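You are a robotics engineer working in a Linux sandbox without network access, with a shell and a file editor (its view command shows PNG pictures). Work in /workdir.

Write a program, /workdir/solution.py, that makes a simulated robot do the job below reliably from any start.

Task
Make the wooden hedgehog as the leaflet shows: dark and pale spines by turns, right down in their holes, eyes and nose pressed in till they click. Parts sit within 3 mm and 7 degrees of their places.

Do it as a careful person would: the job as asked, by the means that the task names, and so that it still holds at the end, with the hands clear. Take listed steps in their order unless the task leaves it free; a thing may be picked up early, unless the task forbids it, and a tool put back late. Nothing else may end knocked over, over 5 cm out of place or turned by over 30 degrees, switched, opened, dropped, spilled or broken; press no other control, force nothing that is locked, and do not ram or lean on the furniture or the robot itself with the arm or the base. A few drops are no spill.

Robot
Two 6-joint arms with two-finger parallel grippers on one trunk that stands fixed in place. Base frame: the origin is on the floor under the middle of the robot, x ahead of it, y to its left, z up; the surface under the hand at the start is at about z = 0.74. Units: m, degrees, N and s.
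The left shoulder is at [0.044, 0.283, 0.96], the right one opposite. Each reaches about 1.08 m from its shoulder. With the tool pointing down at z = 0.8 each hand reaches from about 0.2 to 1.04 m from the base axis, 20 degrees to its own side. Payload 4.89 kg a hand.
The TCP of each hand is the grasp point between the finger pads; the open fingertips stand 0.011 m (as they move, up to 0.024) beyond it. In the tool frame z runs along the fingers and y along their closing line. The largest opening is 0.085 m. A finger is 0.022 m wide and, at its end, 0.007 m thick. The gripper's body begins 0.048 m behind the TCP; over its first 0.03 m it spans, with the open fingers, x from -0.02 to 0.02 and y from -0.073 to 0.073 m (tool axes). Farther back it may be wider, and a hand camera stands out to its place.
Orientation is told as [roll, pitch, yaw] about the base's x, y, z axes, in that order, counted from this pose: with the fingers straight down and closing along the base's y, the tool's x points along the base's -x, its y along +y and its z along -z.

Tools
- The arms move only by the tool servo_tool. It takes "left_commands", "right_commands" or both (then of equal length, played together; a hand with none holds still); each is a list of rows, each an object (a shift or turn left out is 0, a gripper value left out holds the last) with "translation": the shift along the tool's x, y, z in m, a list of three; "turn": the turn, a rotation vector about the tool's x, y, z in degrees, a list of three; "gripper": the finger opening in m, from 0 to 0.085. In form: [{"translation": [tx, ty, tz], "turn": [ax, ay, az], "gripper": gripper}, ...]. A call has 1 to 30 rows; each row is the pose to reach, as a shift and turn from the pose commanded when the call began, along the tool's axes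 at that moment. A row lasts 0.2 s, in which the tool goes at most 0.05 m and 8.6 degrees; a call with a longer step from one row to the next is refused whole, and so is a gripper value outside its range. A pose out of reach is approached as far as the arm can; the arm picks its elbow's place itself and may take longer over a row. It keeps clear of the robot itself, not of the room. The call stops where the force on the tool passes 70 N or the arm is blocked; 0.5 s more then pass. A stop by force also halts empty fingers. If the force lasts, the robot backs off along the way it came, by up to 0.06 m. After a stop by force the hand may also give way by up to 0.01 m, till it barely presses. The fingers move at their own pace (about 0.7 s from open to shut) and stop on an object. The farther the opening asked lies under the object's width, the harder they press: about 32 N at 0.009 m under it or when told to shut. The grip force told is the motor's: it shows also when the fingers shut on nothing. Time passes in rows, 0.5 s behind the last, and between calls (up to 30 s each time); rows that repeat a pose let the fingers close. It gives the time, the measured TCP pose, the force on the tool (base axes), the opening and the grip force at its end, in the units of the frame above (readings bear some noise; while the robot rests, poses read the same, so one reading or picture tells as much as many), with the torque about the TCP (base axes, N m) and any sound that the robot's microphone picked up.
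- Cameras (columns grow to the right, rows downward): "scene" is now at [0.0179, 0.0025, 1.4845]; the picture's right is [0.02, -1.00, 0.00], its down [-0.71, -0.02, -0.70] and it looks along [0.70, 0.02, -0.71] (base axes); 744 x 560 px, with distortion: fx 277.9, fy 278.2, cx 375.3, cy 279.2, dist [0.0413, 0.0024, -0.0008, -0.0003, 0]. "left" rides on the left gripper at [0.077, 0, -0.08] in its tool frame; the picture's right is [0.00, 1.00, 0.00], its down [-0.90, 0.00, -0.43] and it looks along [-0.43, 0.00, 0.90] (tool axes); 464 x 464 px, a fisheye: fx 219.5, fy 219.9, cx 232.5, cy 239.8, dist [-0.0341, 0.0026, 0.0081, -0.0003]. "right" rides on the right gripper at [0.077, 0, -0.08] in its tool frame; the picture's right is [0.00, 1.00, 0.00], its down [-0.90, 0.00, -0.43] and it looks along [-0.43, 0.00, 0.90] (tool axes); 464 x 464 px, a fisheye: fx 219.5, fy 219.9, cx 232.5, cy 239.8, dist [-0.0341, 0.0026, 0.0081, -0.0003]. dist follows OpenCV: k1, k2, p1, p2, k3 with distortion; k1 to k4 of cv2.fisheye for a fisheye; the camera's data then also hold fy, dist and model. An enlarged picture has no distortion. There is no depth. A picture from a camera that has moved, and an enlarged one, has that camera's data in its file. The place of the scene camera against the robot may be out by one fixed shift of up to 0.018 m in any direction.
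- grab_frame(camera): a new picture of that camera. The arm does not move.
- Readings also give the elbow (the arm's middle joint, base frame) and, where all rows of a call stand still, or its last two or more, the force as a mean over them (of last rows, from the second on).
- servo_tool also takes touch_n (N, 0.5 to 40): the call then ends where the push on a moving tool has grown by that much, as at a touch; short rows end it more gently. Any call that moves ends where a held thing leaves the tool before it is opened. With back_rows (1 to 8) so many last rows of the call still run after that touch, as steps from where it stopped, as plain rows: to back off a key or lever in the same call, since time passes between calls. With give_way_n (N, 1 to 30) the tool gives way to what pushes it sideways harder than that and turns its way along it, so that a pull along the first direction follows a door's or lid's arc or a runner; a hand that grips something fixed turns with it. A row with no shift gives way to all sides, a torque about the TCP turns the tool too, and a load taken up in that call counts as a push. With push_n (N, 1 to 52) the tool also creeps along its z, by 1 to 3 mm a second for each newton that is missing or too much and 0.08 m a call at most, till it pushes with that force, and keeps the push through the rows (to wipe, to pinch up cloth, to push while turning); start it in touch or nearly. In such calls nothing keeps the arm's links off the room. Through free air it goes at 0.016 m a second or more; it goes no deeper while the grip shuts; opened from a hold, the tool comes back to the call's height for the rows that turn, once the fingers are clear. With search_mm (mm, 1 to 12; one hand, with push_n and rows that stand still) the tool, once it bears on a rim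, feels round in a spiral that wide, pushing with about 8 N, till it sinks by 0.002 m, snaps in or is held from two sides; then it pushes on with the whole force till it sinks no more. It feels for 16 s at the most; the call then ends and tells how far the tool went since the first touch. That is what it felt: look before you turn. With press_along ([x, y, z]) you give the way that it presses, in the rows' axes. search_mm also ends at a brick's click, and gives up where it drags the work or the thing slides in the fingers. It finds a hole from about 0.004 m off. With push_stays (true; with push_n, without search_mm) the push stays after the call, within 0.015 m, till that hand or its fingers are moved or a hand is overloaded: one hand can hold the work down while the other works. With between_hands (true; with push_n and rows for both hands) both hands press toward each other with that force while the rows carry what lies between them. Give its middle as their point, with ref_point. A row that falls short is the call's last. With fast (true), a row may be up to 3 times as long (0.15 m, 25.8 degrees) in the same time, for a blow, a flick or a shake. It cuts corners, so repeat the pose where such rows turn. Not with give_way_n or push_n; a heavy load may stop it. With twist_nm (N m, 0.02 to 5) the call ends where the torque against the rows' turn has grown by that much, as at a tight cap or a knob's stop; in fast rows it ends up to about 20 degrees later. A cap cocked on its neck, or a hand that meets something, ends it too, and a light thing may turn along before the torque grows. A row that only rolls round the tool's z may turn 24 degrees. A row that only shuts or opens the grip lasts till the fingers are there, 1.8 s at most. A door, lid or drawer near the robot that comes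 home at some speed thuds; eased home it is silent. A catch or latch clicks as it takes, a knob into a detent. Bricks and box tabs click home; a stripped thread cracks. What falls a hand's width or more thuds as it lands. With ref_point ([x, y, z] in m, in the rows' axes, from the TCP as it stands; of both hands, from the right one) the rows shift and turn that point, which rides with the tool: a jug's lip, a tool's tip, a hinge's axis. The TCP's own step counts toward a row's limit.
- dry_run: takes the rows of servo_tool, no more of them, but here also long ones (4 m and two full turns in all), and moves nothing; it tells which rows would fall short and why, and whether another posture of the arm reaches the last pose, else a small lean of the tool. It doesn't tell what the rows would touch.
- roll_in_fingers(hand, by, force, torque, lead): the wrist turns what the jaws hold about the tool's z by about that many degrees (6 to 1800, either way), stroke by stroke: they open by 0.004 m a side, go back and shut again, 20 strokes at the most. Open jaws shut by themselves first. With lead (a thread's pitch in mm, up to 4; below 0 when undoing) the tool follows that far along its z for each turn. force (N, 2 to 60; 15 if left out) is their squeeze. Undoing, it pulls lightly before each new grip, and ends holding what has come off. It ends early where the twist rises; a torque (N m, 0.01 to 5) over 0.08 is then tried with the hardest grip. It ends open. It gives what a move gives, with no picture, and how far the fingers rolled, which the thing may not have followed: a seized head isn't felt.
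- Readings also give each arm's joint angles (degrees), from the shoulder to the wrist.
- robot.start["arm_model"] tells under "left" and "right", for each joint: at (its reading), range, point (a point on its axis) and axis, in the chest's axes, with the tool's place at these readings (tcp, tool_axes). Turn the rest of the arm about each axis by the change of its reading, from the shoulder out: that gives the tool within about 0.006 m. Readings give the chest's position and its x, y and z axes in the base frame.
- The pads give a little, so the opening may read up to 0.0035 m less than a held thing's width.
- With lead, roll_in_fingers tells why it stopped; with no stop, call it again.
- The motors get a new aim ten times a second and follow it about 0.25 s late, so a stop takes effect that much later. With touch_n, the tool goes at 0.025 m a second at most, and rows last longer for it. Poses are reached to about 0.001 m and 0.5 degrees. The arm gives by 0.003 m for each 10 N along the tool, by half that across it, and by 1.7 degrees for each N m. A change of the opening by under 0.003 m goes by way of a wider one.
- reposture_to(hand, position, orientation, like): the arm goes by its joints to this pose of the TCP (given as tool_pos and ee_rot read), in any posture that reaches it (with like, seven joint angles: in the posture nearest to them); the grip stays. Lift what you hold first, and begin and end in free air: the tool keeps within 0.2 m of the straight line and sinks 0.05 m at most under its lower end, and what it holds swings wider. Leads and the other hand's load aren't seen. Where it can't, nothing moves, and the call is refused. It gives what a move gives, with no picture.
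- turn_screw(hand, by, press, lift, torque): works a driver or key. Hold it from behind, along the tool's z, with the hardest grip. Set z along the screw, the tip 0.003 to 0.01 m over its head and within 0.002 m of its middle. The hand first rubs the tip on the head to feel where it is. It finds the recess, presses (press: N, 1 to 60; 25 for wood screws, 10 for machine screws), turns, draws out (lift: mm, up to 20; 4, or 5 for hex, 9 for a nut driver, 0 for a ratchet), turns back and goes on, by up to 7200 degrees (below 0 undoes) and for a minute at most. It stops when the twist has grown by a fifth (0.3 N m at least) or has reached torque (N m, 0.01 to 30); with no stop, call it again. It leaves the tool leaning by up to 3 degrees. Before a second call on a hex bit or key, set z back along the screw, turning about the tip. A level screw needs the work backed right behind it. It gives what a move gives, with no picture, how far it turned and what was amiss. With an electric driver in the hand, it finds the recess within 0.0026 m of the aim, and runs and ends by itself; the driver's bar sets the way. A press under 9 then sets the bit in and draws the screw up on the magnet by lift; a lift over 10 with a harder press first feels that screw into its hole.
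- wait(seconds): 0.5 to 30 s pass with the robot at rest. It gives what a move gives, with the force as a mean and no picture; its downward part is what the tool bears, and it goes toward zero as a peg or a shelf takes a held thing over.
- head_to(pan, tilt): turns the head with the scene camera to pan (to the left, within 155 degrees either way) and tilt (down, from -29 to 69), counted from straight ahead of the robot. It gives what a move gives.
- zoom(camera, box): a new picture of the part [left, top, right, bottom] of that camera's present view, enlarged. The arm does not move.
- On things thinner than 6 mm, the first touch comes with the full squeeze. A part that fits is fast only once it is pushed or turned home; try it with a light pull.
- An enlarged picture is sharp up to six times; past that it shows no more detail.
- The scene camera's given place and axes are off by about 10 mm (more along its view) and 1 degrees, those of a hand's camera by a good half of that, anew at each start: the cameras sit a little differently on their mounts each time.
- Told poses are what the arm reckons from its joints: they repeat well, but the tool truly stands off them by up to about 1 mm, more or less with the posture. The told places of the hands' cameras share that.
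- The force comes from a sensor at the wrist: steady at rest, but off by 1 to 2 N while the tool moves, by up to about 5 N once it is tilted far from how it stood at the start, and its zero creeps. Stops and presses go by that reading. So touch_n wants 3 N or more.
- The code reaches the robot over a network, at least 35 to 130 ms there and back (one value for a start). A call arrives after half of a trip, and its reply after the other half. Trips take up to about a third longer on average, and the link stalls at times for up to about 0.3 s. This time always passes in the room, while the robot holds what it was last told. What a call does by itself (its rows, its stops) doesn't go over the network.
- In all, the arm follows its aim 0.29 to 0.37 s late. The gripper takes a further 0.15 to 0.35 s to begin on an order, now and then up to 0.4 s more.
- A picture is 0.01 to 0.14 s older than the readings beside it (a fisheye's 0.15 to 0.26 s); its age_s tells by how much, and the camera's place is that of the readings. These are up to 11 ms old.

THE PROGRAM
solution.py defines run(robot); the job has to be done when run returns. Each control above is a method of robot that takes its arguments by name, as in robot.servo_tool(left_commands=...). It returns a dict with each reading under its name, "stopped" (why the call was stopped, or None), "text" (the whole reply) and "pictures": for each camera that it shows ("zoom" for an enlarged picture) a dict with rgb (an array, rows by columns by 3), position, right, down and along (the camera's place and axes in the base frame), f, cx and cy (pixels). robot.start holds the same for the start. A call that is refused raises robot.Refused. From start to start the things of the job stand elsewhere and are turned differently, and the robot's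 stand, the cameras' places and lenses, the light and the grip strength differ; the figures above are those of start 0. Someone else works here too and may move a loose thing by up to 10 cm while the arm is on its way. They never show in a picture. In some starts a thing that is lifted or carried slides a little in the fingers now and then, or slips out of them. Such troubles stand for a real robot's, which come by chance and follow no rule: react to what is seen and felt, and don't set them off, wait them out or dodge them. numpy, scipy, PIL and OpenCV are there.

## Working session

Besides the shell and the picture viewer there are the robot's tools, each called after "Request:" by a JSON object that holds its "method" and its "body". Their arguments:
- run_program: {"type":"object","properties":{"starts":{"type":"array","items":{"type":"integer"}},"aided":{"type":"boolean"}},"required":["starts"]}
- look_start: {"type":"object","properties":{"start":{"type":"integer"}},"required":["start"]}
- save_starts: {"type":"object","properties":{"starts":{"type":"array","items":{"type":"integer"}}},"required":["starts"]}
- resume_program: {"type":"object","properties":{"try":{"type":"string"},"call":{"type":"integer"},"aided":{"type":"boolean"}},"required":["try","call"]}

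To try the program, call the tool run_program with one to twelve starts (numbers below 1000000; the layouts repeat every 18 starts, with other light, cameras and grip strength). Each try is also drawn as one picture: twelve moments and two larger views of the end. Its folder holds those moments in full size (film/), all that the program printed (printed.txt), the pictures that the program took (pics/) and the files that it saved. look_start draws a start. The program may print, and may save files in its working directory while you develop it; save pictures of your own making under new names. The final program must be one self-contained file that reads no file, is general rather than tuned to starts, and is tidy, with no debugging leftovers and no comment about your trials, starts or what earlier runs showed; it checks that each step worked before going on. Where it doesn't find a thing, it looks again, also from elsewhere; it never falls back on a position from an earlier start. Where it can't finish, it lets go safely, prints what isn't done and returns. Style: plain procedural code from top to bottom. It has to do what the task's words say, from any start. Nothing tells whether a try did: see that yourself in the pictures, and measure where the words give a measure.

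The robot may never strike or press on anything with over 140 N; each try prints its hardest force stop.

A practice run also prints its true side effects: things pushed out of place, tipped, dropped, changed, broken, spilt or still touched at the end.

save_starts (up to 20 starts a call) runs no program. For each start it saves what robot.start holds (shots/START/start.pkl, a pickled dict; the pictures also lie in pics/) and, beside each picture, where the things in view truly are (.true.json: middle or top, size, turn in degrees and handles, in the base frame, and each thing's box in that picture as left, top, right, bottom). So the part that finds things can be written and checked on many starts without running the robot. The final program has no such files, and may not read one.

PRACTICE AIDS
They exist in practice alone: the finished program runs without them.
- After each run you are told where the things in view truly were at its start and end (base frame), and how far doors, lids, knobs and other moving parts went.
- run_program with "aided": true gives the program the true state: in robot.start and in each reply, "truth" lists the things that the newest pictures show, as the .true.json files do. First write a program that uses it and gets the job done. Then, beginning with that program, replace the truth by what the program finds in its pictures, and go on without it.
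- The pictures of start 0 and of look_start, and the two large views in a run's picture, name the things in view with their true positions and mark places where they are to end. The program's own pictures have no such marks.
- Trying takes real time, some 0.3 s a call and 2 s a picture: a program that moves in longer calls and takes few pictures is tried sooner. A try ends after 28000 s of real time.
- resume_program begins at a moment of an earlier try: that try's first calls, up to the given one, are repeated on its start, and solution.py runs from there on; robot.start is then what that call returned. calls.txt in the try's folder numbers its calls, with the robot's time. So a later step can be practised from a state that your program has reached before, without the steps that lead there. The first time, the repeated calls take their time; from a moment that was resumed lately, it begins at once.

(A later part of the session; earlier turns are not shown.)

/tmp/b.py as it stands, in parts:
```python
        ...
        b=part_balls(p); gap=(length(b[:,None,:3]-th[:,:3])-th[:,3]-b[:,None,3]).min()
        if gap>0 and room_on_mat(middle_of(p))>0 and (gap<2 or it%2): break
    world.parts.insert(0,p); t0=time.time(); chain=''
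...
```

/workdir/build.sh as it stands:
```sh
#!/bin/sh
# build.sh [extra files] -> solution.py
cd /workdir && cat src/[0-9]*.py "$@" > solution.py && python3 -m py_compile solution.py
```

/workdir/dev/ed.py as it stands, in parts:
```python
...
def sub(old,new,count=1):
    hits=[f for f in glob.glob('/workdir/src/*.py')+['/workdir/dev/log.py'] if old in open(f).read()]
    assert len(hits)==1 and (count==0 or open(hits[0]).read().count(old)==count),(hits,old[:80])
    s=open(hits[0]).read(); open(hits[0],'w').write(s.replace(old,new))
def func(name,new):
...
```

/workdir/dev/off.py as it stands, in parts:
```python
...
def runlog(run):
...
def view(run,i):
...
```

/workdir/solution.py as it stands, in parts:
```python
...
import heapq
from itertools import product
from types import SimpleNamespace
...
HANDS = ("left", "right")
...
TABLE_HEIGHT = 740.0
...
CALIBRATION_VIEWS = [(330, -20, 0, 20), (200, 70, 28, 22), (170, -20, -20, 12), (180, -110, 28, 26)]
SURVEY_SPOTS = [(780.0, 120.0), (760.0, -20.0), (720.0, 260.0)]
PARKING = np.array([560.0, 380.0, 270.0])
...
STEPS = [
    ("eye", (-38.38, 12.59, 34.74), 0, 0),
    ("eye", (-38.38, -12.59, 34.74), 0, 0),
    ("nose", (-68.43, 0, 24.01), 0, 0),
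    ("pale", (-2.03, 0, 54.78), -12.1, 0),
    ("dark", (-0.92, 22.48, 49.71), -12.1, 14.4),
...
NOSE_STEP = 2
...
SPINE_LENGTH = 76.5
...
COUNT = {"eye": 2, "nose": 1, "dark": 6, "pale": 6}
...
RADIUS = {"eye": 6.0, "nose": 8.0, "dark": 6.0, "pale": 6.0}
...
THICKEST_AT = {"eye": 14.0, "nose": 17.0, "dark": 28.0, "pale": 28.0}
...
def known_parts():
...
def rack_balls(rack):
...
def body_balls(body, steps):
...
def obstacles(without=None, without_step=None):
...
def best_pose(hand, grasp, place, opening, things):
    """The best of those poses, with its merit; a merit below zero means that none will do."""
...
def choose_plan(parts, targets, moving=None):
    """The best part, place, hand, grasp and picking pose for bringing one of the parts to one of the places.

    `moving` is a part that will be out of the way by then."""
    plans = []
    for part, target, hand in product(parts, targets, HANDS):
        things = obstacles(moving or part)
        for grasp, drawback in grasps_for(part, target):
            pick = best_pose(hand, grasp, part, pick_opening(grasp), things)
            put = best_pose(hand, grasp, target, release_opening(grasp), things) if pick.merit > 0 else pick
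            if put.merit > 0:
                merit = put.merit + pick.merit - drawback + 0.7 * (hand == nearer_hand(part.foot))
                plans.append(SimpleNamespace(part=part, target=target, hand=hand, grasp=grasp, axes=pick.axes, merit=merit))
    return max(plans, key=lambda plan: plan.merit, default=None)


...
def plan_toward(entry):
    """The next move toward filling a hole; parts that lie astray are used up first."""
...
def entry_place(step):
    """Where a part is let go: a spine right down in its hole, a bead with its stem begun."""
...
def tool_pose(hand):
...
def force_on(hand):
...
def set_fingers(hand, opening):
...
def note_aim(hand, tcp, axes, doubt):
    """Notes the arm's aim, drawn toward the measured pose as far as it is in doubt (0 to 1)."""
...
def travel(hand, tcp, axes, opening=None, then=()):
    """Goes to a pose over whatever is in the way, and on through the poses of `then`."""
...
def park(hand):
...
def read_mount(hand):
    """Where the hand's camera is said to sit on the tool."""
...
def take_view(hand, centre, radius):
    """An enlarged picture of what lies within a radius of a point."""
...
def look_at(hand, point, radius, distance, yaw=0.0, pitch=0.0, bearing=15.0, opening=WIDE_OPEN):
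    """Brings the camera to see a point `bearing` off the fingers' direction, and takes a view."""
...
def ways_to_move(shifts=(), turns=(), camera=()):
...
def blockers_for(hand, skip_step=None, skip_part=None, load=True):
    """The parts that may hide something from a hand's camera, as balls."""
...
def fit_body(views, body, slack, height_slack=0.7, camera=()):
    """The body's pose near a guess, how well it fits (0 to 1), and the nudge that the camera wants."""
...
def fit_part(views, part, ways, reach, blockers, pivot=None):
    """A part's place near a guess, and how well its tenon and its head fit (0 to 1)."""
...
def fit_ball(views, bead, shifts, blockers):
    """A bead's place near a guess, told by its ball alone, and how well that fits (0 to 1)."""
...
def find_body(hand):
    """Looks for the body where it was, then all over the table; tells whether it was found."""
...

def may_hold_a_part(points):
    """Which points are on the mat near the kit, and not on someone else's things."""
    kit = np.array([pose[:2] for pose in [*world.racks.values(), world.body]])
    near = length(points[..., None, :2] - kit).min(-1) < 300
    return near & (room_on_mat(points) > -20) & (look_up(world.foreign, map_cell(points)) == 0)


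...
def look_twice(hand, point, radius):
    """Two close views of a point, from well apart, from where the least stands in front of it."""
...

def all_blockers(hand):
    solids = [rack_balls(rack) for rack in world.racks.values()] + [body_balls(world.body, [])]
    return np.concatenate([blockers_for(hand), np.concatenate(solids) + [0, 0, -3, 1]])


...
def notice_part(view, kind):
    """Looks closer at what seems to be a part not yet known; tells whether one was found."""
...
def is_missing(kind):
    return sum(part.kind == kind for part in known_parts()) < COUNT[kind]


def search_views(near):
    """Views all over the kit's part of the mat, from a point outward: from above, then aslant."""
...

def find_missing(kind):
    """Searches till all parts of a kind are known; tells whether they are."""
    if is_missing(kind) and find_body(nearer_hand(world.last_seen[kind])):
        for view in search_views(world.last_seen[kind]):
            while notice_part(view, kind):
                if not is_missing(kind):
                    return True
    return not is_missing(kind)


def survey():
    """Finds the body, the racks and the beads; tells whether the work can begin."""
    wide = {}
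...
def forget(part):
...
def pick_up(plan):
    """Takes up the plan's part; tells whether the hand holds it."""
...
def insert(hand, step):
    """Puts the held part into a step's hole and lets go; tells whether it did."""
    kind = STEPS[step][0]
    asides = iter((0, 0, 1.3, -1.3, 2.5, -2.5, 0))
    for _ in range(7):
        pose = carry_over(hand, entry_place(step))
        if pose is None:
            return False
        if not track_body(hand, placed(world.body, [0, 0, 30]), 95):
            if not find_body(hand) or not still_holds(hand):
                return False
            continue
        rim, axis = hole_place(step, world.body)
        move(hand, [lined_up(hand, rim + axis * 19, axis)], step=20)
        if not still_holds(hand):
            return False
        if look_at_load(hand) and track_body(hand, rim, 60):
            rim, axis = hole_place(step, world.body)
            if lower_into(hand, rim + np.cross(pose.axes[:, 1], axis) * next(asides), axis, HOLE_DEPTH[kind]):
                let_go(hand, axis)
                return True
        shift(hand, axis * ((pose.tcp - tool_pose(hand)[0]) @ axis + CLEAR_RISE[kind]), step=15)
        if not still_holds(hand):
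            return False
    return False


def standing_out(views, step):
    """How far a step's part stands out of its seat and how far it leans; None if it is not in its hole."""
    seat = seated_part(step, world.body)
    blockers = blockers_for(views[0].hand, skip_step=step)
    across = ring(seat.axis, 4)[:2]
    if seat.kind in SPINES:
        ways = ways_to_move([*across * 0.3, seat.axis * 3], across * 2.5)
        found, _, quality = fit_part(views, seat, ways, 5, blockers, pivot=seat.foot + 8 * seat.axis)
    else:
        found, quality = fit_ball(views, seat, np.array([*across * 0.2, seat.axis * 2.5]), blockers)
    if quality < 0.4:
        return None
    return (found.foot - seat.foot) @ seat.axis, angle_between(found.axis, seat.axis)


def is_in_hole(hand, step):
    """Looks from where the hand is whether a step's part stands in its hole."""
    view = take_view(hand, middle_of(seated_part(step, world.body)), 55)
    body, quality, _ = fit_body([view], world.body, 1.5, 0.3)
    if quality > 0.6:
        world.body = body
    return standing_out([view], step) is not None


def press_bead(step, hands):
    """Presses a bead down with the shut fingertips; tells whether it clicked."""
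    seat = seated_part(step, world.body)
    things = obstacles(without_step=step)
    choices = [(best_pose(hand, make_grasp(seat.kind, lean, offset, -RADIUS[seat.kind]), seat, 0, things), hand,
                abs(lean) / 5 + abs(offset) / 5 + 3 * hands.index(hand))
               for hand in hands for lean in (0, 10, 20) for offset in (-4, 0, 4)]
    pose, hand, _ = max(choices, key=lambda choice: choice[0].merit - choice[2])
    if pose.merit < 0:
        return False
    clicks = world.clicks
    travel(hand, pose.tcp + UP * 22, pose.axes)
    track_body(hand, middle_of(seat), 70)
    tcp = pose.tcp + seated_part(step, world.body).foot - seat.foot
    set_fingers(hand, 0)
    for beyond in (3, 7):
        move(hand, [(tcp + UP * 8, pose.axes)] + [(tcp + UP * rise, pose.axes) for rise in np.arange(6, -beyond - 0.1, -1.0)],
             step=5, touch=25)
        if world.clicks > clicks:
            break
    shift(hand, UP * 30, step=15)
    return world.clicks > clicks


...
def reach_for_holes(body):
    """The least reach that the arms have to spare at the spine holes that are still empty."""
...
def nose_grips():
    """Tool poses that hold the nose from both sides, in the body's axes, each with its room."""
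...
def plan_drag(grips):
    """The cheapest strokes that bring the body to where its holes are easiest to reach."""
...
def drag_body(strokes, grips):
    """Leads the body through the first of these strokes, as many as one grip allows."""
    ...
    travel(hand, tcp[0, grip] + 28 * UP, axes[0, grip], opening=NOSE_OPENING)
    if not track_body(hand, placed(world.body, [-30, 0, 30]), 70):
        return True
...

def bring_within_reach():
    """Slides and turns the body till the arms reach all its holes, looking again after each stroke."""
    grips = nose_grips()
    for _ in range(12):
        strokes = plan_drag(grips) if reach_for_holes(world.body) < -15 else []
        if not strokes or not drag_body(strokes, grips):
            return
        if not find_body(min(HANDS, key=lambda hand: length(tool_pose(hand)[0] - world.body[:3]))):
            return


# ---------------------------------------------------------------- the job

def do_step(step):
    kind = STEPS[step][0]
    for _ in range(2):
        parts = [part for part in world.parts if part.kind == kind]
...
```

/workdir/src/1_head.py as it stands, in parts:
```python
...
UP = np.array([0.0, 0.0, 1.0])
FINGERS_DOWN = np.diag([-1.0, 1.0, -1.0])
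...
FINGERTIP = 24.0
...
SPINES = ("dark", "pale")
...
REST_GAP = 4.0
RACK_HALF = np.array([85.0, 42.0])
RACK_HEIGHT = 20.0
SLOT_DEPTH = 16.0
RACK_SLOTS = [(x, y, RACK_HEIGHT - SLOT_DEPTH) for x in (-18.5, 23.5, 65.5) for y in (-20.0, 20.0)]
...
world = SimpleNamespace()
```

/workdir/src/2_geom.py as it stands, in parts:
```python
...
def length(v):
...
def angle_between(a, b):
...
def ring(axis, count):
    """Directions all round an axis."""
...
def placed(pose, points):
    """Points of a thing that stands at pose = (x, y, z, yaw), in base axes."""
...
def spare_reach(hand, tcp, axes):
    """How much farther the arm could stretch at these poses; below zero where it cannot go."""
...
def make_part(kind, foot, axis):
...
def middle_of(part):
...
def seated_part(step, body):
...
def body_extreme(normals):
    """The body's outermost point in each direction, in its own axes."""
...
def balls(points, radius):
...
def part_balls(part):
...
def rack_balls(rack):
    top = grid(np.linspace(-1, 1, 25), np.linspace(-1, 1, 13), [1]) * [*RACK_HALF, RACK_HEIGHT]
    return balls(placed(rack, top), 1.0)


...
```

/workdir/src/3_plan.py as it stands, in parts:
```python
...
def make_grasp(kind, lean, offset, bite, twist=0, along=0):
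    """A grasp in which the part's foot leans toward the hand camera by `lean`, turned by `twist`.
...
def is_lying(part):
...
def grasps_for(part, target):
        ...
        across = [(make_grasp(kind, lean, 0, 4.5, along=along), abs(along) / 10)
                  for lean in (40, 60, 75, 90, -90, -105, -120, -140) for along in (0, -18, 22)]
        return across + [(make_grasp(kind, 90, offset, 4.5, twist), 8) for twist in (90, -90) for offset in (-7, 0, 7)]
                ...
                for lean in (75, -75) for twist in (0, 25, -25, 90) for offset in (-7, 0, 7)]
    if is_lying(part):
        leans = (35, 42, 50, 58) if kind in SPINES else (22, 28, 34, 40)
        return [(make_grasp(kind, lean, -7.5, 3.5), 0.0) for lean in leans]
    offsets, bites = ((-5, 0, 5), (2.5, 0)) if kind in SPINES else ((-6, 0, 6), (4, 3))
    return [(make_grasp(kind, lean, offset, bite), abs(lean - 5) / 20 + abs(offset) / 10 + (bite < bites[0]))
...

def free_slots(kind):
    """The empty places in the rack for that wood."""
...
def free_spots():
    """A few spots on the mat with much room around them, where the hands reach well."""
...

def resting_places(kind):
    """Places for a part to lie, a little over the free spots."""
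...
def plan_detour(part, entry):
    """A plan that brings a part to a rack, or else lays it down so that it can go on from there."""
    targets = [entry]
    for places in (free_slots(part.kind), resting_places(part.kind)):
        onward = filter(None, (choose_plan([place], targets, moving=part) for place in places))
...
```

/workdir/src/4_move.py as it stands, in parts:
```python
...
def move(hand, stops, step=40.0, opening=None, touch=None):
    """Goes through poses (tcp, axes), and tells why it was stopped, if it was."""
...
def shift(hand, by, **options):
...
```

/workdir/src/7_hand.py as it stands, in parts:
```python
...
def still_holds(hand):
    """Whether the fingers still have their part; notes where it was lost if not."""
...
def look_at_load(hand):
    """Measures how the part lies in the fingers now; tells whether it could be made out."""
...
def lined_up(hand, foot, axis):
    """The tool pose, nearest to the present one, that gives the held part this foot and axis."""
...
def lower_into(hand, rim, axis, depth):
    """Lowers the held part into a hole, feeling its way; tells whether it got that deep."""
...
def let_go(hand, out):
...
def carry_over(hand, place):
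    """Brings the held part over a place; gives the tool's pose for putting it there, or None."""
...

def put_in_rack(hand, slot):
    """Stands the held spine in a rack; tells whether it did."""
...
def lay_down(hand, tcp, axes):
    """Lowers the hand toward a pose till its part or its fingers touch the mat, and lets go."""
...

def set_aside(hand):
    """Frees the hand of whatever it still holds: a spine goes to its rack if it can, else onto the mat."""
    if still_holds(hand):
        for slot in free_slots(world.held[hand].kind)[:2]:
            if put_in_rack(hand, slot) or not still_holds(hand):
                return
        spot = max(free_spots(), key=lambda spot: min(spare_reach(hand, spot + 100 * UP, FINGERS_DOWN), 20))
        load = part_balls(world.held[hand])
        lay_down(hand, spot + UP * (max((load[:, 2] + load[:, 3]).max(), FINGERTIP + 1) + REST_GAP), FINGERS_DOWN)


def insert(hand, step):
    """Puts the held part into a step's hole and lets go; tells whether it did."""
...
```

```bash
cd /workdir && cat > /tmp/e.py <<'EOF'
exec(open('/workdir/dev/ed.py').read())
sub('''    if is_lying(part):
        leans = (35, 42, 50, 58) if kind in SPINES else (22, 28, 34, 40)
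        return [(make_grasp(kind, lean, -7.5, 3.5), 0.0) for lean in leans]
''','''    if is_lying(part):
        leans, alongs = ((35, 42, 50, 58), (0, 5.5)) if kind in SPINES else ((22, 28, 34, 40), (0,))
        return [(make_grasp(kind, lean, -7.5, 3.5, along=along), along / 4) for lean in leans for along in alongs]
''')
sub('* [*RACK_HALF, RACK_HEIGHT]\n    return balls(placed(rack, top), 1.0)','* [*RACK_HALF - 0.5, RACK_HEIGHT - 1]\n    return balls(placed(rack, top), 1.0)')
func('free_slots','')
sub('''def resting_places(kind):''','''def standing_places(kind):
    """Places for a part to stand: a spine in an empty slot of its rack, a bead on a free spot."""
    feet = placed(world.racks[kind], RACK_SLOTS) if kind in SPINES else free_spots()
    return [make_part(kind, foot, UP) for foot in feet if all(length(foot - part.foot) > 10 for part in world.parts)]


def resting_places(kind):''')
sub('free_slots(part.kind)','standing_places(part.kind)')
sub('"""A plan that brings a part to a rack, or else lays it down so that it can go on from there."""','"""A plan that stands a part up somewhere, or else lays it down, so that it can go on from there."""')
func('put_in_rack','''
def stand_up(hand, place):
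    """Stands the held spine in a rack's slot, or the held bead on the mat; tells whether it did."""
    depth = SLOT_DEPTH if place.kind in SPINES else 0
    rim = place.foot + UP * depth
    pose = carry_over(hand, place)
    if pose is None:
        return False
    for aside in (0, 1.5, -1.5, 3, -3):
        move(hand, [lined_up(hand, rim + UP * 19, UP)], step=20)
        if not still_holds(hand):
            return False
        look_at_load(hand)
        if not depth:
            move(hand, [lined_up(hand, rim + UP * rise, UP) for rise in (4, 2, 1, 0, -1)], step=4, touch=4)
        if not depth or lower_into(hand, rim + np.cross(pose.axes[:, 1], UP) * aside, UP, depth):
            let_go(hand, UP)
            world.parts.insert(0, place)
            return True
    shift(hand, UP * 60, step=15)
    return False
''')
func('set_aside','''
def set_aside(hand):
    """Frees the hand of whatever it still holds, standing it up if it can."""
    if still_holds(hand):
        for place in standing_places(world.held[hand].kind)[:2]:
            if stand_up(hand, place) or not still_holds(hand):
                return
        spot = max(free_spots(), key=lambda spot: min(spare_reach(hand, spot + 100 * UP, FINGERS_DOWN), 20))
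        load = part_balls(world.held[hand])
        lay_down(hand, spot + UP * (max((load[:, 2] + load[:, 3]).max(), FINGERTIP + 1) + REST_GAP), FINGERS_DOWN)
''')
EOF
python3 /tmp/e.py
python3 - <<'EOF'
s=open('/tmp/b.py').read()
s=s.replace("if gap>0 and","if cv2.pointPolygonTest(placed(world.body,body_extreme(ring(UP,40)))[:,:2].astype(np.float32),tuple(middle_of(p)[:2]),False)<0 and gap>0 and")
open('/tmp/b.py','w').write(s)
EOF
export OMP_NUM_THREADS=1; (python3 /tmp/b.py bead 0 > /tmp/o1 2>&1 & python3 /tmp/b.py spine 0 > /tmp/o2 2>&1; wait); cat /tmp/o1 /tmp/o2
```

```text
[ 604 -508] [1096  276] 1139
15 1 eye [733.07 123.45   6.  ] [-0.89 -0.41  0.21] gap 2 X 4.4s
0 0 eye [775.7   60.44   6.  ] [-0.33  0.92  0.21] gap 66 LE 4.5s
17 2 nose [910.1   66.66   8.  ] [ 0.73 -0.62  0.28] gap 2 X 3.9s
14 0 eye [ 759.76 -126.25    6.  ] [ 0.92 -0.33  0.21] gap 20 LE 4.7s
3 1 eye [ 755.6 -196.2    6. ] [-0.85 -0.49  0.21] gap 1 X 5.8s
5 1 eye [796.9  -92.23   6.  ] [-0.75  0.63  0.21] gap 2 X 4.8s
4 1 eye [767.78  32.4    6.  ] [0.49 0.85 0.21] gap 2 X 5.1s
6 2 nose [841.69 226.01   8.  ] [ 0.9  -0.33  0.28] gap 1 X 4.5s
15 1 eye [718.34 108.8    6.  ] [0.09 0.97 0.21] gap 2 X 5.5s
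17 0 eye [716.51 129.06   6.  ] [ 0.94 -0.25  0.21] gap 1 X 5.2s
5 1 eye [699.61  76.72   6.  ] [-0.41 -0.89  0.21] gap 2 X 5.7s
10 1 eye [ 680.65 -297.33    6.  ] [-0.   -0.98  0.21] gap 2 X 5.9s
16 2 nose [868.87 116.99   8.  ] [ 0.33 -0.9   0.28] gap 0 X 6.3s
9 2 nose [859.15  32.55   8.  ] [-0.41 -0.87  0.28] gap 1 X 5.6s
4 0 eye [756.05  39.98   6.  ] [ 0.49 -0.85  0.21] gap 2 X 5.9s
8 1 eye [ 803.22 -243.59    6.  ] [0.8  0.56 0.21] gap 0 X 6.1s
{'X': 14, 'LE': 11, 'LRE': 5, 'E': 8, 'WE': 2}
[ 604 -508] [1096  276] 1139
17 10 dark [759.22  -9.69   6.  ] [-0.42 -0.91  0.  ] gap 2 X 4.8s
10 9 pale [759.57  71.81   6.  ] [-0.17 -0.98  0.  ] gap 7 LE 5.2s
7 13 pale [782.43  52.84   6.  ] [-0.64 -0.77  0.  ] gap 2 X 5.7s
17 3 pale [ 866.81 -109.76    6.  ] [1.   0.09 0.  ] gap 9 LE 2.5s
4 14 pale [733.95 -33.02   6.  ] [0.34 0.94 0.  ] gap 2 X 6.2s
17 7 pale [ 804.08 -159.88    6.  ] [ 1. -0.  0.] gap 17 X 4.9s
4 8 pale [762.5   47.27   6.  ] [-0.17 -0.98  0.  ] gap 1 X 5.9s
4 7 pale [740.1   55.87   6.  ] [-0.71  0.71  0.  ] gap 1 X 5.1s
17 8 pale [823.69 -20.54   6.  ] [0.98 0.17 0.  ] gap 9 X 5.1s
4 7 pale [742.72  61.94   6.  ] [ 1.   -0.09  0.  ] gap 1 X 6.5s
0 7 pale [ 788.93 -275.7     6.  ] [0.82 0.57 0.  ] gap 5 X 7.7s
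14 12 dark [653.51 -15.57   6.  ] [ 0.26 -0.97  0.  ] gap 1 X 8.4s
7 14 pale [762.02 110.62   6.  ] [ 0.71 -0.71  0.  ] gap 1 X 7.5s
7 12 dark [816.15  10.2    6.  ] [ 1.   -0.09  0.  ] gap 1 X 6.1s
0 5 dark [ 801.89 -143.69    6.  ] [-1.  0.  0.] gap 3 X 6.0s
{'X': 13, 'LE': 12, 'E': 6, 'WE': 7, 'LRE': 1, 'RE': 1}
```

```bash
cd /workdir && cat > /tmp/e.py <<'EOF'
exec(open('/workdir/dev/ed.py').read())
sub('for along in (0, -18, 22)]','for along in (0, -18, -30, 22, 44)]')
EOF
python3 /tmp/e.py
cat > /tmp/c.py <<'EOF'
exec(open('/workdir/dev/off.py').read())
# separation of the in-hole test: the step just done, and the next (empty) steps
for run in ('011_start4','015_start12','016_start0','016_start14','011_start12'):
    L=runlog(run)
    for i,z in enumerate(L):
        if z['tag']!='take_view' and 0: continue
        if z['tag'] not in ('is_in_hole',): continue
        v=view(run,i); o=[]
        st=world.filled[-1]
        for step in (st,st+1,st+2):
            if step>14: continue
            seat = seated_part(step, world.body)
            blockers = blockers_for(v.hand, skip_step=step)
            across = ring(seat.axis, 4)[:2]
            if seat.kind in SPINES:
                ways = ways_to_move([*across * 0.3, seat.axis * 3], across * 2.5)
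                found, _, q = fit_part([v], seat, ways, 5, blockers, pivot=seat.foot + 8 * seat.axis)
            else:
                found, q = fit_ball([v], seat, np.array([*across * 0.2, seat.axis * 2.5]), blockers)
            o.append('%2d %s q%.2f out %.1f lean %.1f'%(step,seat.kind,q,(found.foot-seat.foot)@seat.axis,angle_between(found.axis,seat.axis)))
        print(run,i,*o,sep=' | ')
    print(set(z['tag'] for z in L))
EOF
python3 /tmp/c.py
```

```text
011_start4 | 25 |  0 eye q0.87 out 1.1 lean 0.0 |  1 eye q0.30 out 1.2 lean 0.0 |  2 nose q0.33 out 0.5 lean 0.0
011_start4 | 31 |  1 eye q0.92 out 1.6 lean 0.0 |  2 nose q0.31 out 0.8 lean 0.0 |  3 pale q0.20 out 9.1 lean 2.8
011_start4 | 40 |  2 nose q0.91 out -0.5 lean 0.0 |  3 pale q0.36 out -0.1 lean 0.8 |  4 dark q0.00 out 0.0 lean 0.0
011_start4 | 46 |  3 pale q0.96 out 1.9 lean 0.3 |  4 dark q0.20 out 6.9 lean 3.5 |  5 dark q0.04 out 0.7 lean 1.0
011_start4 | 51 |  4 dark q0.97 out -1.3 lean 2.0 |  5 dark q0.14 out 1.5 lean 0.7 |  6 dark q0.16 out 0.1 lean 1.6
011_start4 | 56 |  5 dark q0.95 out -1.3 lean 1.0 |  6 dark q0.11 out -3.1 lean 1.1 |  7 pale q0.04 out -0.2 lean 2.3
011_start4 | 64 |  6 dark q0.91 out -2.2 lean 1.1 |  7 pale q0.18 out 3.4 lean 1.3 |  8 pale q0.27 out 1.8 lean 0.9
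011_start4 | 69 |  7 pale q0.96 out -0.5 lean 1.0 |  8 pale q0.19 out -1.2 lean 4.4 |  9 pale q0.14 out 0.1 lean 0.7
011_start4 | 74 |  8 pale q0.94 out 0.5 lean 1.9 |  9 pale q0.13 out 1.2 lean 3.6 | 10 dark q0.00 out 0.2 lean 0.7
011_start4 | 80 |  9 pale q0.95 out 0.6 lean 2.7 | 10 dark q0.41 out 0.8 lean 3.7 | 11 dark q0.21 out 3.3 lean 6.7
011_start4 | 88 | 10 dark q0.93 out -1.5 lean 2.3 | 11 dark q0.19 out 1.5 lean 0.9 | 12 dark q0.21 out 0.5 lean 2.6
011_start4 | 93 | 11 dark q0.95 out -0.7 lean 0.4 | 12 dark q0.18 out 0.7 lean 3.9 | 13 pale q0.09 out 1.9 lean 2.4
011_start4 | 98 | 12 dark q0.87 out -1.4 lean 2.7 | 13 pale q0.43 out -5.4 lean 2.3 | 14 pale q0.38 out -3.8 lean 3.0
011_start4 | 103 | 13 pale q0.96 out -0.2 lean 2.1 | 14 pale q0.19 out 1.5 lean 1.6
{'find_body', 'second_look', 'look_at_load', 'track_body', 'is_in_hole', 'wide_views', 'find_rack', 'inspect_bead', 'look_aslant', 'calibrate'}
015_start12 | 25 |  0 eye q0.43 out -1.4 lean 0.0 |  1 eye q0.00 out 0.0 lean 0.0 |  2 nose q0.24 out -0.8 lean 0.0
015_start12 | 31 |  1 eye q0.64 out 1.8 lean 0.0 |  2 nose q0.12 out 0.3 lean 0.0 |  3 pale q0.20 out 1.0 lean 0.6
015_start12 | 37 |  2 nose q0.77 out 0.8 lean 0.0 |  3 pale q0.07 out 1.8 lean 1.0 |  4 dark q0.10 out 1.9 lean 1.4
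{'find_body', 'second_look', 'look_at_load', 'track_body', 'is_in_hole', 'wide_views', 'find_rack', 'inspect_bead', 'look_aslant', 'calibrate'}
016_start0 | 25 |  3 pale q0.96 out 1.7 lean 0.6 |  4 dark q0.29 out 5.6 lean 1.1 |  5 dark q0.03 out 2.7 lean 1.8
016_start0 | 30 |  4 dark q0.96 out -1.0 lean 1.3 |  5 dark q0.00 out 1.1 lean 0.1 |  6 dark q0.12 out 0.5 lean 0.8
016_start0 | 35 |  5 dark q0.95 out -0.8 lean 1.5 |  6 dark q0.14 out -0.7 lean 1.8 |  7 pale q0.10 out 0.2 lean 0.1
016_start0 | 40 |  6 dark q0.92 out -2.4 lean 0.8 |  7 pale q0.31 out 1.0 lean 0.8 |  8 pale q0.16 out 0.3 lean 0.3
016_start0 | 48 |  7 pale q0.96 out -0.0 lean 3.1 |  8 pale q0.01 out -0.4 lean 0.7 |  9 pale q0.15 out -2.3 lean 2.3
{'find_body', 'second_look', 'look_at_load', 'track_body', 'is_in_hole', 'search_views', 'wide_views', 'find_rack', 'inspect_bead', 'look_aslant', 'calibrate'}
016_start14 | 25 |  3 pale q0.95 out 1.9 lean 1.4 |  4 dark q0.26 out 0.3 lean 3.0 |  5 dark q0.06 out -0.7 lean 0.6
016_start14 | 30 |  4 dark q0.85 out -3.1 lean 1.6 |  5 dark q0.00 out 0.0 lean 0.0 |  6 dark q0.44 out -1.6 lean 0.2
016_start14 | 35 |  5 dark q0.93 out -0.5 lean 0.8 |  6 dark q0.34 out 3.8 lean 1.2 |  7 pale q0.25 out -0.0 lean 0.8
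016_start14 | 40 |  6 dark q0.87 out -1.9 lean 0.8 |  7 pale q0.21 out 1.8 lean 0.7 |  8 pale q0.43 out 0.9 lean 1.4
016_start14 | 45 |  7 pale q0.91 out 1.1 lean 2.6 |  8 pale q0.07 out 2.1 lean 2.1 |  9 pale q0.21 out 0.2 lean 2.1
{'find_body', 'second_look', 'look_at_load', 'track_body', 'is_in_hole', 'search_views', 'wide_views', 'find_rack', 'inspect_bead', 'look_aslant', 'calibrate'}
011_start12 | 27 |  0 eye q0.55 out 1.3 lean 0.0 |  1 eye q0.00 out 0.0 lean 0.0 |  2 nose q0.26 out -0.7 lean 0.0
{'find_body', 'second_look', 'look_at_load', 'track_body', 'is_in_hole', 'wide_views', 'find_rack', 'inspect_bead', 'look_aslant', 'calibrate'}
```

```bash
cd /workdir && cat > src/9_run.py <<'EOF'
# ---------------------------------------------------------------- the job

def fill_hole(step):
    """Gets a step's part into its hole, whatever befalls it on the way; tells whether it is in."""
    kind = STEPS[step][0]
    for _ in range(10):
        find_missing(kind)
        if kind in SPINES:
            bring_within_reach()
        entry = entry_place(step)
        for part in world.parts:
            if part.kind == kind and length(middle_of(part) - middle_of(entry)) < 5:
                forget(part)
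                return True
        plan = plan_toward(entry)
        if plan is None:
            return False
        if not pick_up(plan):
            continue
        if is_lying(plan.target):
            lay_down(plan.hand, plan.put.tcp, plan.put.axes)
        elif plan.target is not entry:
            stand_up(plan.hand, plan.target)
        elif insert(plan.hand, step) and is_in_hole(plan.hand, step):
            return True
        set_aside(plan.hand)
    return False


def build():
    """Takes the leaflet's steps that are still open, in their order."""
    for step, (kind, *_) in enumerate(STEPS):
        if step not in world.filled and fill_hole(step):
            world.filled.append(step)
            if kind not in SPINES:
                world.not_home.add(step)
        if step in world.not_home and (press_home(step) or press_home(step)):
            world.not_home.remove(step)


def check_work():
    """Looks at the hedgehog from all round, and opens again the steps whose parts are gone or stand out."""
    hand = hand_near(world.body[:3])
    find_body(hand)
    views = [look_at(hand, placed(world.body, [0, 0, 55]), 115, 260, yaw, pitch) for yaw, pitch in CHECKING_VIEWS]
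    track_body(views)
    for step in list(world.filled):
        excess = standing_out(views, step)
        if excess is None and not is_in_hole(hand, step):
            world.filled.remove(step)
            world.not_home.discard(step)
        elif excess is not None and excess > 2:
            world.not_home.add(step)


def begin(robot):
    world.__dict__.update(
        robot=robot, reading=robot.start, clicks=0, calibrated=set(), held=dict.fromkeys(HANDS),
        origin={hand: UP * TABLE_HEIGHT for hand in HANDS}, aim={hand: SimpleNamespace() for hand in HANDS},
        body=None, racks={}, parts=[], clutter=np.zeros((0, 4)), last_seen={}, given_up=[], filled=[], not_home=set())
    world.camera = {hand: read_mount(hand) for hand in HANDS}
    for hand in HANDS:
        note_aim(hand, *tool_pose(hand), 1)


def report():
    faults = [f"step {step + 1} ({kind}) is " + ("not pressed home" if step in world.filled else "not in its hole")
              for step, (kind, *_) in enumerate(STEPS) if step not in world.filled or step in world.not_home]
    print("Not done: " + "; ".join(faults) if faults else "The hedgehog is built.")


def run(robot):
    begin(robot)
    if survey():
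        for _ in range(3):
            world.given_up.clear()
            build()
            check_work()
            if len(world.filled) == len(STEPS) and not world.not_home:
                break
    else:
        print("The body and the two racks could not be found.")
    for hand in HANDS:
        park(hand)
    report()
EOF
cat > /tmp/e.py <<'EOF'
exec(open('/workdir/dev/ed.py').read())
sub('SURVEY_SPOTS =','CHECKING_VIEWS = [(0, 25), (-65, -22), (0, -22), (65, -22)]\nSURVEY_SPOTS =')
func('track_body','''
def track_body(views):
    """Renews the body's pose; tells whether it still lies about as it did."""
    body, quality, _ = fit_body(views, world.body * [1, 1, 0, 1], 2, 0.5)
    if quality > 0.6:
        world.body = body
    return quality > 0.6
''')
sub('track_body(hand, placed(world.body, [0, 0, 30]), 95)','track_body([take_view(hand, placed(world.body, [0, 0, 30]), 95)])')
sub('track_body(hand, rim, 60)','track_body([take_view(hand, rim, 60)])')
sub('track_body(hand, placed(world.body, [-30, 0, 30]), 70)','track_body([take_view(hand, placed(world.body, [-30, 0, 30]), 70)])')
func('all_blockers','''
def all_blockers(hand, skip_step=None):
    solids = [rack_balls(rack) for rack in world.racks.values()] + [body_balls(world.body, [])]
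    return np.concatenate([blockers_for(hand, skip_step), np.concatenate(solids) + [0, 0, -3, 1]])
''')
func('standing_out','''
def standing_out(views, step):
    """How far a step's part stands out of its seat; None if it is not seen in its hole."""
    seat = seated_part(step, world.body)
    blockers = all_blockers(views[0].hand, step)
    across = ring(seat.axis, 4)[:2]
    if seat.kind in SPINES:
        ways = ways_to_move([*across * 0.3, seat.axis * 3], across * 2.5)
        found, _, quality = fit_part(views, seat, ways, 5, blockers, pivot=seat.foot + 8 * seat.axis)
    else:
        found, quality = fit_ball(views, seat, np.array([*across * 0.2, seat.axis * 2.5]), blockers)
    return (found.foot - seat.foot) @ seat.axis if quality > 0.6 else None
''')
func('is_in_hole','''
def is_in_hole(hand, step):
    """Looks whether a step's part stands in its hole: from where the hand is, then from elsewhere."""
    middle = middle_of(seated_part(step, world.body))
    for view in chain([take_view(hand, middle, 55)], look_twice(hand, middle, 65)):
        track_body([view])
        if standing_out([view], step) is not None:
            return True
    return False
''')
func('press_bead','''
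def press_home(step):
    """Presses on a part with the shut fingertips; tells whether it clicked or would go no deeper."""
    seat = seated_part(step, world.body)
    things = obstacles(without_step=step)
    bite, along = (0, SPINE_LENGTH - THICKEST_AT[seat.kind]) if seat.kind in SPINES else (-RADIUS[seat.kind], 0)
    choices = [(best_pose(hand, make_grasp(seat.kind, lean, offset, bite, along=along), seat, 0, things), hand,
                lean / 5 + abs(offset) / 5 + 3 * (hand != hand_near(seat.foot)))
               for hand, lean, offset in product(HANDS, (0, 10, 20), (-4, 0, 4))]
    pose, hand, _ = max(choices, key=lambda choice: choice[0].merit - choice[2])
    if pose.merit < 0 or travel(hand, pose.tcp + seat.axis * 22, pose.axes, opening=20):
        return False
    if not track_body([take_view(hand, middle_of(seat), 70)]):
        find_body(hand)
        return False
    tcp = pose.tcp + seated_part(step, world.body).foot - seat.foot
    set_fingers(hand, 0)
    clicks, free = world.clicks, force_on(hand)
    for first, last in ((8, -5), (-6, -9)):
        move(hand, [(tcp + seat.axis * rise, pose.axes) for rise in range(first, last - 1, -1)], step=5, touch=25)
        if world.clicks > clicks:
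            break
    firm = (force_on(hand) - free) @ seat.axis > 10 and (tool_pose(hand)[0] - tcp) @ seat.axis < 0.5
    shift(hand, seat.axis * 35, step=15)
    return world.clicks > clicks or firm
''')
sub('from itertools import product','from itertools import chain, product')
sub('''def may_hold_a_part(''','''def hand_near(point):
    """The hand that is nearer to a point at the moment."""
    return min(HANDS, key=lambda hand: length(tool_pose(hand)[0] - point))


def may_hold_a_part(''')
sub('return sum(part.kind == kind for part in known_parts()) < COUNT[kind]','return sum(part.kind == kind for part in known_parts()) + world.given_up.count(kind) < COUNT[kind]')
func('find_missing','''
def find_missing(kind):
    """Searches till all parts of a kind are known, or gives up those that are nowhere to be seen."""
    if is_missing(kind):
        find_body(hand_near(world.body[:3]))
        for view in search_views(world.last_seen[kind]):
            while notice_part(view, kind):
                if not is_missing(kind):
                    return
    while is_missing(kind):
        world.given_up.append(kind)
''')
func('bring_within_reach','''
def bring_within_reach():
    """Slides and turns the body till the arms reach all its holes, looking again after each stroke."""
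    dragged = False
    for _ in range(12):
        if NOSE_STEP not in world.filled or reach_for_holes(world.body) > -15:
            break
        grips = nose_grips()
        strokes = plan_drag(grips)
        if not strokes or not drag_body(strokes, grips):
            break
        dragged = True
        find_body(hand_near(world.body[:3]))
    if dragged:
        press_home(NOSE_STEP)
''')
import glob,re
for f in glob.glob('/workdir/src/*.py'):
    s=open(f).read(); open(f,'w').write(s.replace('nearer_hand','hand_for'))
sub('"calibrate find_rack inspect_bead inspect_spine pick_up insert press_bead relocate drag_body do_step find_part check_work put_in_rack reseat"','"calibrate find_rack inspect_bead inspect_spine pick_up insert press_home drag_body fill_hole check_work stand_up lay_down sweep"')
sub('"feel_crown find_body choose_plan plan_drag look_at_load"','"feel_crown find_body plan_drag look_at_load search_spine is_in_hole standing_out"')
sub('''            return "%s%s%s"''','''            return "%s%s%s"''') if 0 else None
sub('''        if hasattr(v, "foot"):''','''        if hasattr(v, "put"): return "%s %s -> %s g%s %s m%.1f" % (v.hand, _f(v.part), _f(v.target), _f(v.grasp), _f(v.axes), v.merit)
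        if hasattr(v, "foot"):''')
EOF
python3 /tmp/e.py && ./build.sh dev/log.py && python3 -m pyflakes solution.py 2>&1 | head
```

```text
python3.13: No module named pyflakes
```

Request:
{"method": "run_program", "body": {"starts": [13,12,6,4], "aided": true}}

```text
start 13: the program ran to its end; ended at 1022 s after 474 calls; force stops 0; side effects: none; picture: runs/018_start13/film.png
truly, at the start (base frame, m): hedgehog body middle [0.831, -0.107, 0.77], turned -111.0 degrees; walnut spine middle [0.79, 0.145, 0.782], turned -90.0 degrees; maple spine middle [0.79, -0.225, 0.782], turned -90.0 degrees; walnut spine middle [0.79, 0.105, 0.782], turned -90.0 degrees; maple spine middle [0.79, -0.265, 0.782], turned -90.0 degrees; walnut spine middle [0.832, 0.145, 0.782], turned -90.0 degrees; maple spine middle [0.832, -0.225, 0.782], turned -90.0 degrees; walnut spine middle [0.832, 0.105, 0.782], turned -90.0 degrees; maple spine middle [0.832, -0.265, 0.782], turned -90.0 degrees; walnut spine middle [0.874, 0.145, 0.782], turned -90.0 degrees; maple spine middle [0.874, -0.225, 0.782], turned -90.0 degrees; walnut spine middle [0.874, 0.105, 0.782], turned -90.0 degrees; maple spine middle [0.874, -0.265, 0.782], turned -90.0 degrees; glass eye middle [0.656, 0.141, 0.75], turned -144.0 degrees; glass eye middle [0.76, 0.223, 0.744], turned -143.0 degrees; glass nose middle [0.7, -0.174, 0.752], turned -127.0 degrees
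truly, at the end (base frame, m): hedgehog body middle [0.734, -0.009, 0.77], turned 140.0 degrees; walnut spine middle [0.721, -0.036, 0.813], turned -37.0 degrees; maple spine middle [0.696, -0.022, 0.815], turned -109.0 degrees; walnut spine middle [0.759, 0.008, 0.813], turned -57.0 degrees; maple spine middle [0.741, -0.015, 0.819], turned -117.0 degrees; walnut spine middle [0.718, 0.004, 0.823], turned -81.0 degrees; maple spine middle [0.695, 0.023, 0.819], turned -134.0 degrees; walnut spine middle [0.676, -0.003, 0.812], turned -75.0 degrees; maple spine middle [0.74, 0.031, 0.815], turned -27.0 degrees; walnut spine middle [0.718, 0.047, 0.812], turned -130.0 degrees; maple spine middle [0.695, 0.058, 0.802], turned -7.0 degrees; walnut spine middle [0.676, 0.039, 0.807], turned -116.0 degrees; maple spine middle [0.661, 0.017, 0.802], turned -126.0 degrees; glass eye middle [0.772, -0.025, 0.777], turned 43.0 degrees; glass eye middle [0.756, -0.044, 0.777], turned -125.0 degrees; glass nose middle [0.787, -0.053, 0.769], turned 155.0 degrees
The hedgehog is built.
END filled 15 views 146 robot 1022s real 1415s

start 12: the program ran to its end; ended at 1022 s after 552 calls; force stops 0; side effects: none; picture: runs/018_start12/film.png
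truly, at the start (base frame, m): hedgehog body middle [0.744, 0.011, 0.77], turned 6.0 degrees; walnut spine middle [0.74, 0.195, 0.782], turned -90.0 degrees; maple spine middle [0.74, -0.175, 0.782], turned -90.0 degrees; walnut spine middle [0.74, 0.155, 0.782], turned -90.0 degrees; maple spine middle [0.74, -0.215, 0.782], turned -90.0 degrees; walnut spine middle [0.782, 0.195, 0.782], turned -90.0 degrees; maple spine middle [0.782, -0.175, 0.782], turned -90.0 degrees; walnut spine middle [0.782, 0.155, 0.782], turned -90.0 degrees; maple spine middle [0.782, -0.215, 0.782], turned -90.0 degrees; walnut spine middle [0.824, 0.195, 0.782], turned -90.0 degrees; maple spine middle [0.824, -0.175, 0.782], turned -90.0 degrees; walnut spine middle [0.824, 0.155, 0.782], turned -90.0 degrees; maple spine middle [0.824, -0.215, 0.782], turned -90.0 degrees; glass eye middle [0.601, 0.194, 0.75], turned 54.0 degrees; glass eye middle [0.646, 0.172, 0.75], turned -153.0 degrees; glass nose middle [0.716, -0.085, 0.752], turned -150.0 degrees
truly, at the end (base frame, m): hedgehog body middle [0.728, 0.031, 0.77], turned 156.0 degrees; walnut spine middle [0.723, 0.001, 0.813], turned -12.0 degrees; maple spine middle [0.694, 0.009, 0.815], turned -89.0 degrees; walnut spine middle [0.746, 0.055, 0.813], turned -159.0 degrees; maple spine middle [0.735, 0.028, 0.819], turned -118.0 degrees; walnut spine middle [0.708, 0.04, 0.823], turned -63.0 degrees; maple spine middle [0.722, 0.071, 0.815], turned -98.0 degrees; walnut spine middle [0.669, 0.022, 0.812], turned -69.0 degrees; maple spine middle [0.681, 0.052, 0.819], turned -125.0 degrees; walnut spine middle [0.696, 0.081, 0.812], turned -120.0 degrees; maple spine middle [0.672, 0.085, 0.802], turned -163.0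 degrees; walnut spine middle [0.658, 0.062, 0.807], turned -100.0 degrees; maple spine middle [0.65, 0.037, 0.802], turned -103.0 degrees; glass eye middle [0.601, 0.194, 0.75], turned 54.0 degrees; glass eye middle [0.758, 0.004, 0.777], turned -8.0 degrees; glass nose middle [0.79, 0.003, 0.769], turned 13.0 degrees
Not done: step 2 (eye) is not in its hole
END filled 14 views 202 robot 1022s real 1359s

start 6: the program ran to its end; ended at 1445 s after 514 calls; force stops 0; side effects: none; picture: runs/018_start6/film.png
truly, at the start (base frame, m): hedgehog body middle [0.79, -0.019, 0.77], turned 34.0 degrees; walnut spine middle [0.79, 0.195, 0.782], turned -90.0 degrees; maple spine middle [0.79, -0.175, 0.782], turned -90.0 degrees; walnut spine middle [0.79, 0.155, 0.782], turned -90.0 degrees; maple spine middle [0.79, -0.215, 0.782], turned -90.0 degrees; walnut spine middle [0.832, 0.195, 0.782], turned -90.0 degrees; maple spine middle [0.832, -0.175, 0.782], turned -90.0 degrees; walnut spine middle [0.832, 0.155, 0.782], turned -90.0 degrees; maple spine middle [0.832, -0.215, 0.782], turned -90.0 degrees; walnut spine middle [0.874, 0.195, 0.782], turned -90.0 degrees; maple spine middle [0.874, -0.175, 0.782], turned -90.0 degrees; walnut spine middle [0.874, 0.155, 0.782], turned -90.0 degrees; maple spine middle [0.874, -0.215, 0.782], turned -90.0 degrees; glass nose middle [0.712, -0.132, 0.752], turned -46.0 degrees; bog oak bowl middle [0.742, -0.314, 0.78], turned -94.0 degrees; olive bowl middle [0.747, -0.384, 0.78], turned -98.0 degrees
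truly, at the end (base frame, m): hedgehog body middle [0.823, 0.074, 0.77], turned -160.0 degrees; walnut spine middle [0.84, 0.049, 0.813], turned 65.0 degrees; maple spine middle [0.815, 0.034, 0.815], turned -54.0 degrees; walnut spine middle [0.82, 0.104, 0.813], turned -123.0 degrees; maple spine middle [0.832, 0.076, 0.819], turned 35.0 degrees; walnut spine middle [0.803, 0.067, 0.823], turned -30.0 degrees; maple spine middle [0.774, 0.057, 0.819], turned -87.0 degrees; walnut spine middle [0.751, 0.048, 0.807], turned 1.0 degrees; maple spine middle [0.791, 0.099, 0.815], turned -117.0 degrees; walnut spine middle [0.765, 0.088, 0.812], turned -87.0 degrees; maple spine middle [0.745, 0.074, 0.802], turned -129.0 degrees; walnut spine middle [0.788, 0.027, 0.812], turned -64.0 degrees; maple spine middle [0.763, 0.024, 0.802], turned -64.0 degrees; glass eye middle [0.855, 0.099, 0.777], turned -85.0 degrees; glass eye middle [0.863, 0.075, 0.777], turned 138.0 degrees; glass nose middle [0.887, 0.097, 0.769], turned -167.0 degrees
The hedgehog is built.
END filled 15 views 187 robot 1445s real 2190s

start 4: the program ran to its end; ended at 659 s after 407 calls; force stops 0; side effects: none; picture: runs/018_start4/film.png
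truly, at the start (base frame, m): hedgehog body middle [0.722, 0.009, 0.77], turned 173.0 degrees; walnut spine middle [0.74, 0.195, 0.782], turned -90.0 degrees; maple spine middle [0.74, -0.175, 0.782], turned -90.0 degrees; walnut spine middle [0.74, 0.155, 0.782], turned -90.0 degrees; maple spine middle [0.74, -0.215, 0.782], turned -90.0 degrees; walnut spine middle [0.782, 0.195, 0.782], turned -90.0 degrees; maple spine middle [0.782, -0.175, 0.782], turned -90.0 degrees; walnut spine middle [0.782, 0.155, 0.782], turned -90.0 degrees; maple spine middle [0.782, -0.215, 0.782], turned -90.0 degrees; walnut spine middle [0.824, 0.195, 0.782], turned -90.0 degrees; maple spine middle [0.824, -0.175, 0.782], turned -90.0 degrees; walnut spine middle [0.824, 0.155, 0.782], turned -90.0 degrees; maple spine middle [0.824, -0.215, 0.782], turned -90.0 degrees; glass eye middle [0.614, 0.242, 0.75], turned -117.0 degrees; glass eye middle [0.648, 0.147, 0.75], turned 165.0 degrees; glass nose middle [0.647, -0.138, 0.752], turned 144.0 degrees
truly, at the end (base frame, m): hedgehog body middle [0.683, -0.074, 0.77], turned 163.0 degrees; walnut spine middle [0.7, -0.048, 0.813], turned -153.0 degrees; maple spine middle [0.653, -0.1, 0.815], turned -86.0 degrees; walnut spine middle [0.681, -0.104, 0.813], turned -53.0 degrees; maple spine middle [0.692, -0.077, 0.819], turned -118.0 degrees; walnut spine middle [0.663, -0.067, 0.823], turned -60.0 degrees; maple spine middle [0.634, -0.058, 0.819], turned -119.0 degrees; walnut spine middle [0.627, -0.09, 0.812], turned -52.0 degrees; maple spine middle [0.674, -0.034, 0.815], turned 177.0 degrees; walnut spine middle [0.646, -0.028, 0.812], turned -106.0 degrees; maple spine middle [0.622, -0.027, 0.802], turned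 -165.0 degrees; walnut spine middle [0.611, -0.051, 0.807], turned -93.0 degrees; maple spine middle [0.606, -0.077, 0.802], turned -96.0 degrees; glass eye middle [0.716, -0.097, 0.777], turned -150.0 degrees; glass eye middle [0.724, -0.074, 0.777], turned -180.0 degrees; glass nose middle [0.749, -0.094, 0.769], turned 119.0 degrees
The hedgehog is built.
END filled 15 views 140 robot 659s real 949s
```

```bash
cd /workdir && cat > dev/brief.sh <<'EOF'
#!/bin/sh
# brief.sh RUN : the unusual lines of a log
grep -v -E "fit_body|fit_part|fit_ball| move (left|right)|fingers|>pick_up|>insert|>press_home|>fill_hole|>calibrate|>find_rack|>drag_body|>inspect|standing_out|(look_at_load|is_in_hole|insert|pick_up|find_rack|calibrate|find_body|drag_body|fill_hole|press_home).*True" /workdir/runs/$1/log.txt | cut -c1-${2:-130}
EOF
chmod +x dev/brief.sh; dev/brief.sh 018_start12 | head -70; ls runs/018_start12
```

```text
  35   feel_crown left -> 0.10
  75   feel_crown right -> -0.72
  86  inspect_bead -> nose[716.0 -85.6 17.0][0.0 0.0]
  95  inspect_bead -> eye[646.3 172.9 14.0][0.0 0.0]
 102  inspect_bead -> None
 113  inspect_bead -> None
 120  inspect_bead -> None
 131  inspect_bead -> None
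 142  inspect_bead -> None
 146  inspect_bead -> None
 159   inspect_bead -> None
 165   inspect_bead -> None
 176   inspect_bead -> None
 191   inspect_bead -> None
 204   inspect_bead -> None
 212   inspect_bead -> None
 233   inspect_bead -> None
 241   inspect_bead -> None
 246   inspect_bead -> None
 257   inspect_bead -> None
 266   inspect_bead -> None
 272   inspect_bead -> eye[791.1 198.2 14.0][0.0 0.0]
 308  fill_hole -> False
 348   plan_drag (.,.,.) -> (ahead,ahead,ahead,ahead,ahead,left,left,left)
 384   plan_drag (.,.,.) -> (left,left,left,left,left,left,left,left)
 413   plan_drag (.,.,.) -> (left,left,left,left,left,left,left,back)
 436   plan_drag (.,.,.) -> (back,back,back,back,back,back,back)
 949  >check_work
 969  check_work -> None
 969  fill_hole -> False
 969  >check_work
 993  check_work -> None
 993  fill_hole -> False
 993  >check_work
1017  check_work -> None
1022  cams [1.2 3.4 3.0 -0.1 -0.2 -0.5] [-0.9 -0.4 3.5 -0.0 0.3 -0.4] [0.0 0.0 739.9] [0.0 0.0 741.0]
calls.txt
film
film.png
log.pkl
log.txt
pics
printed.txt
solution.py
```

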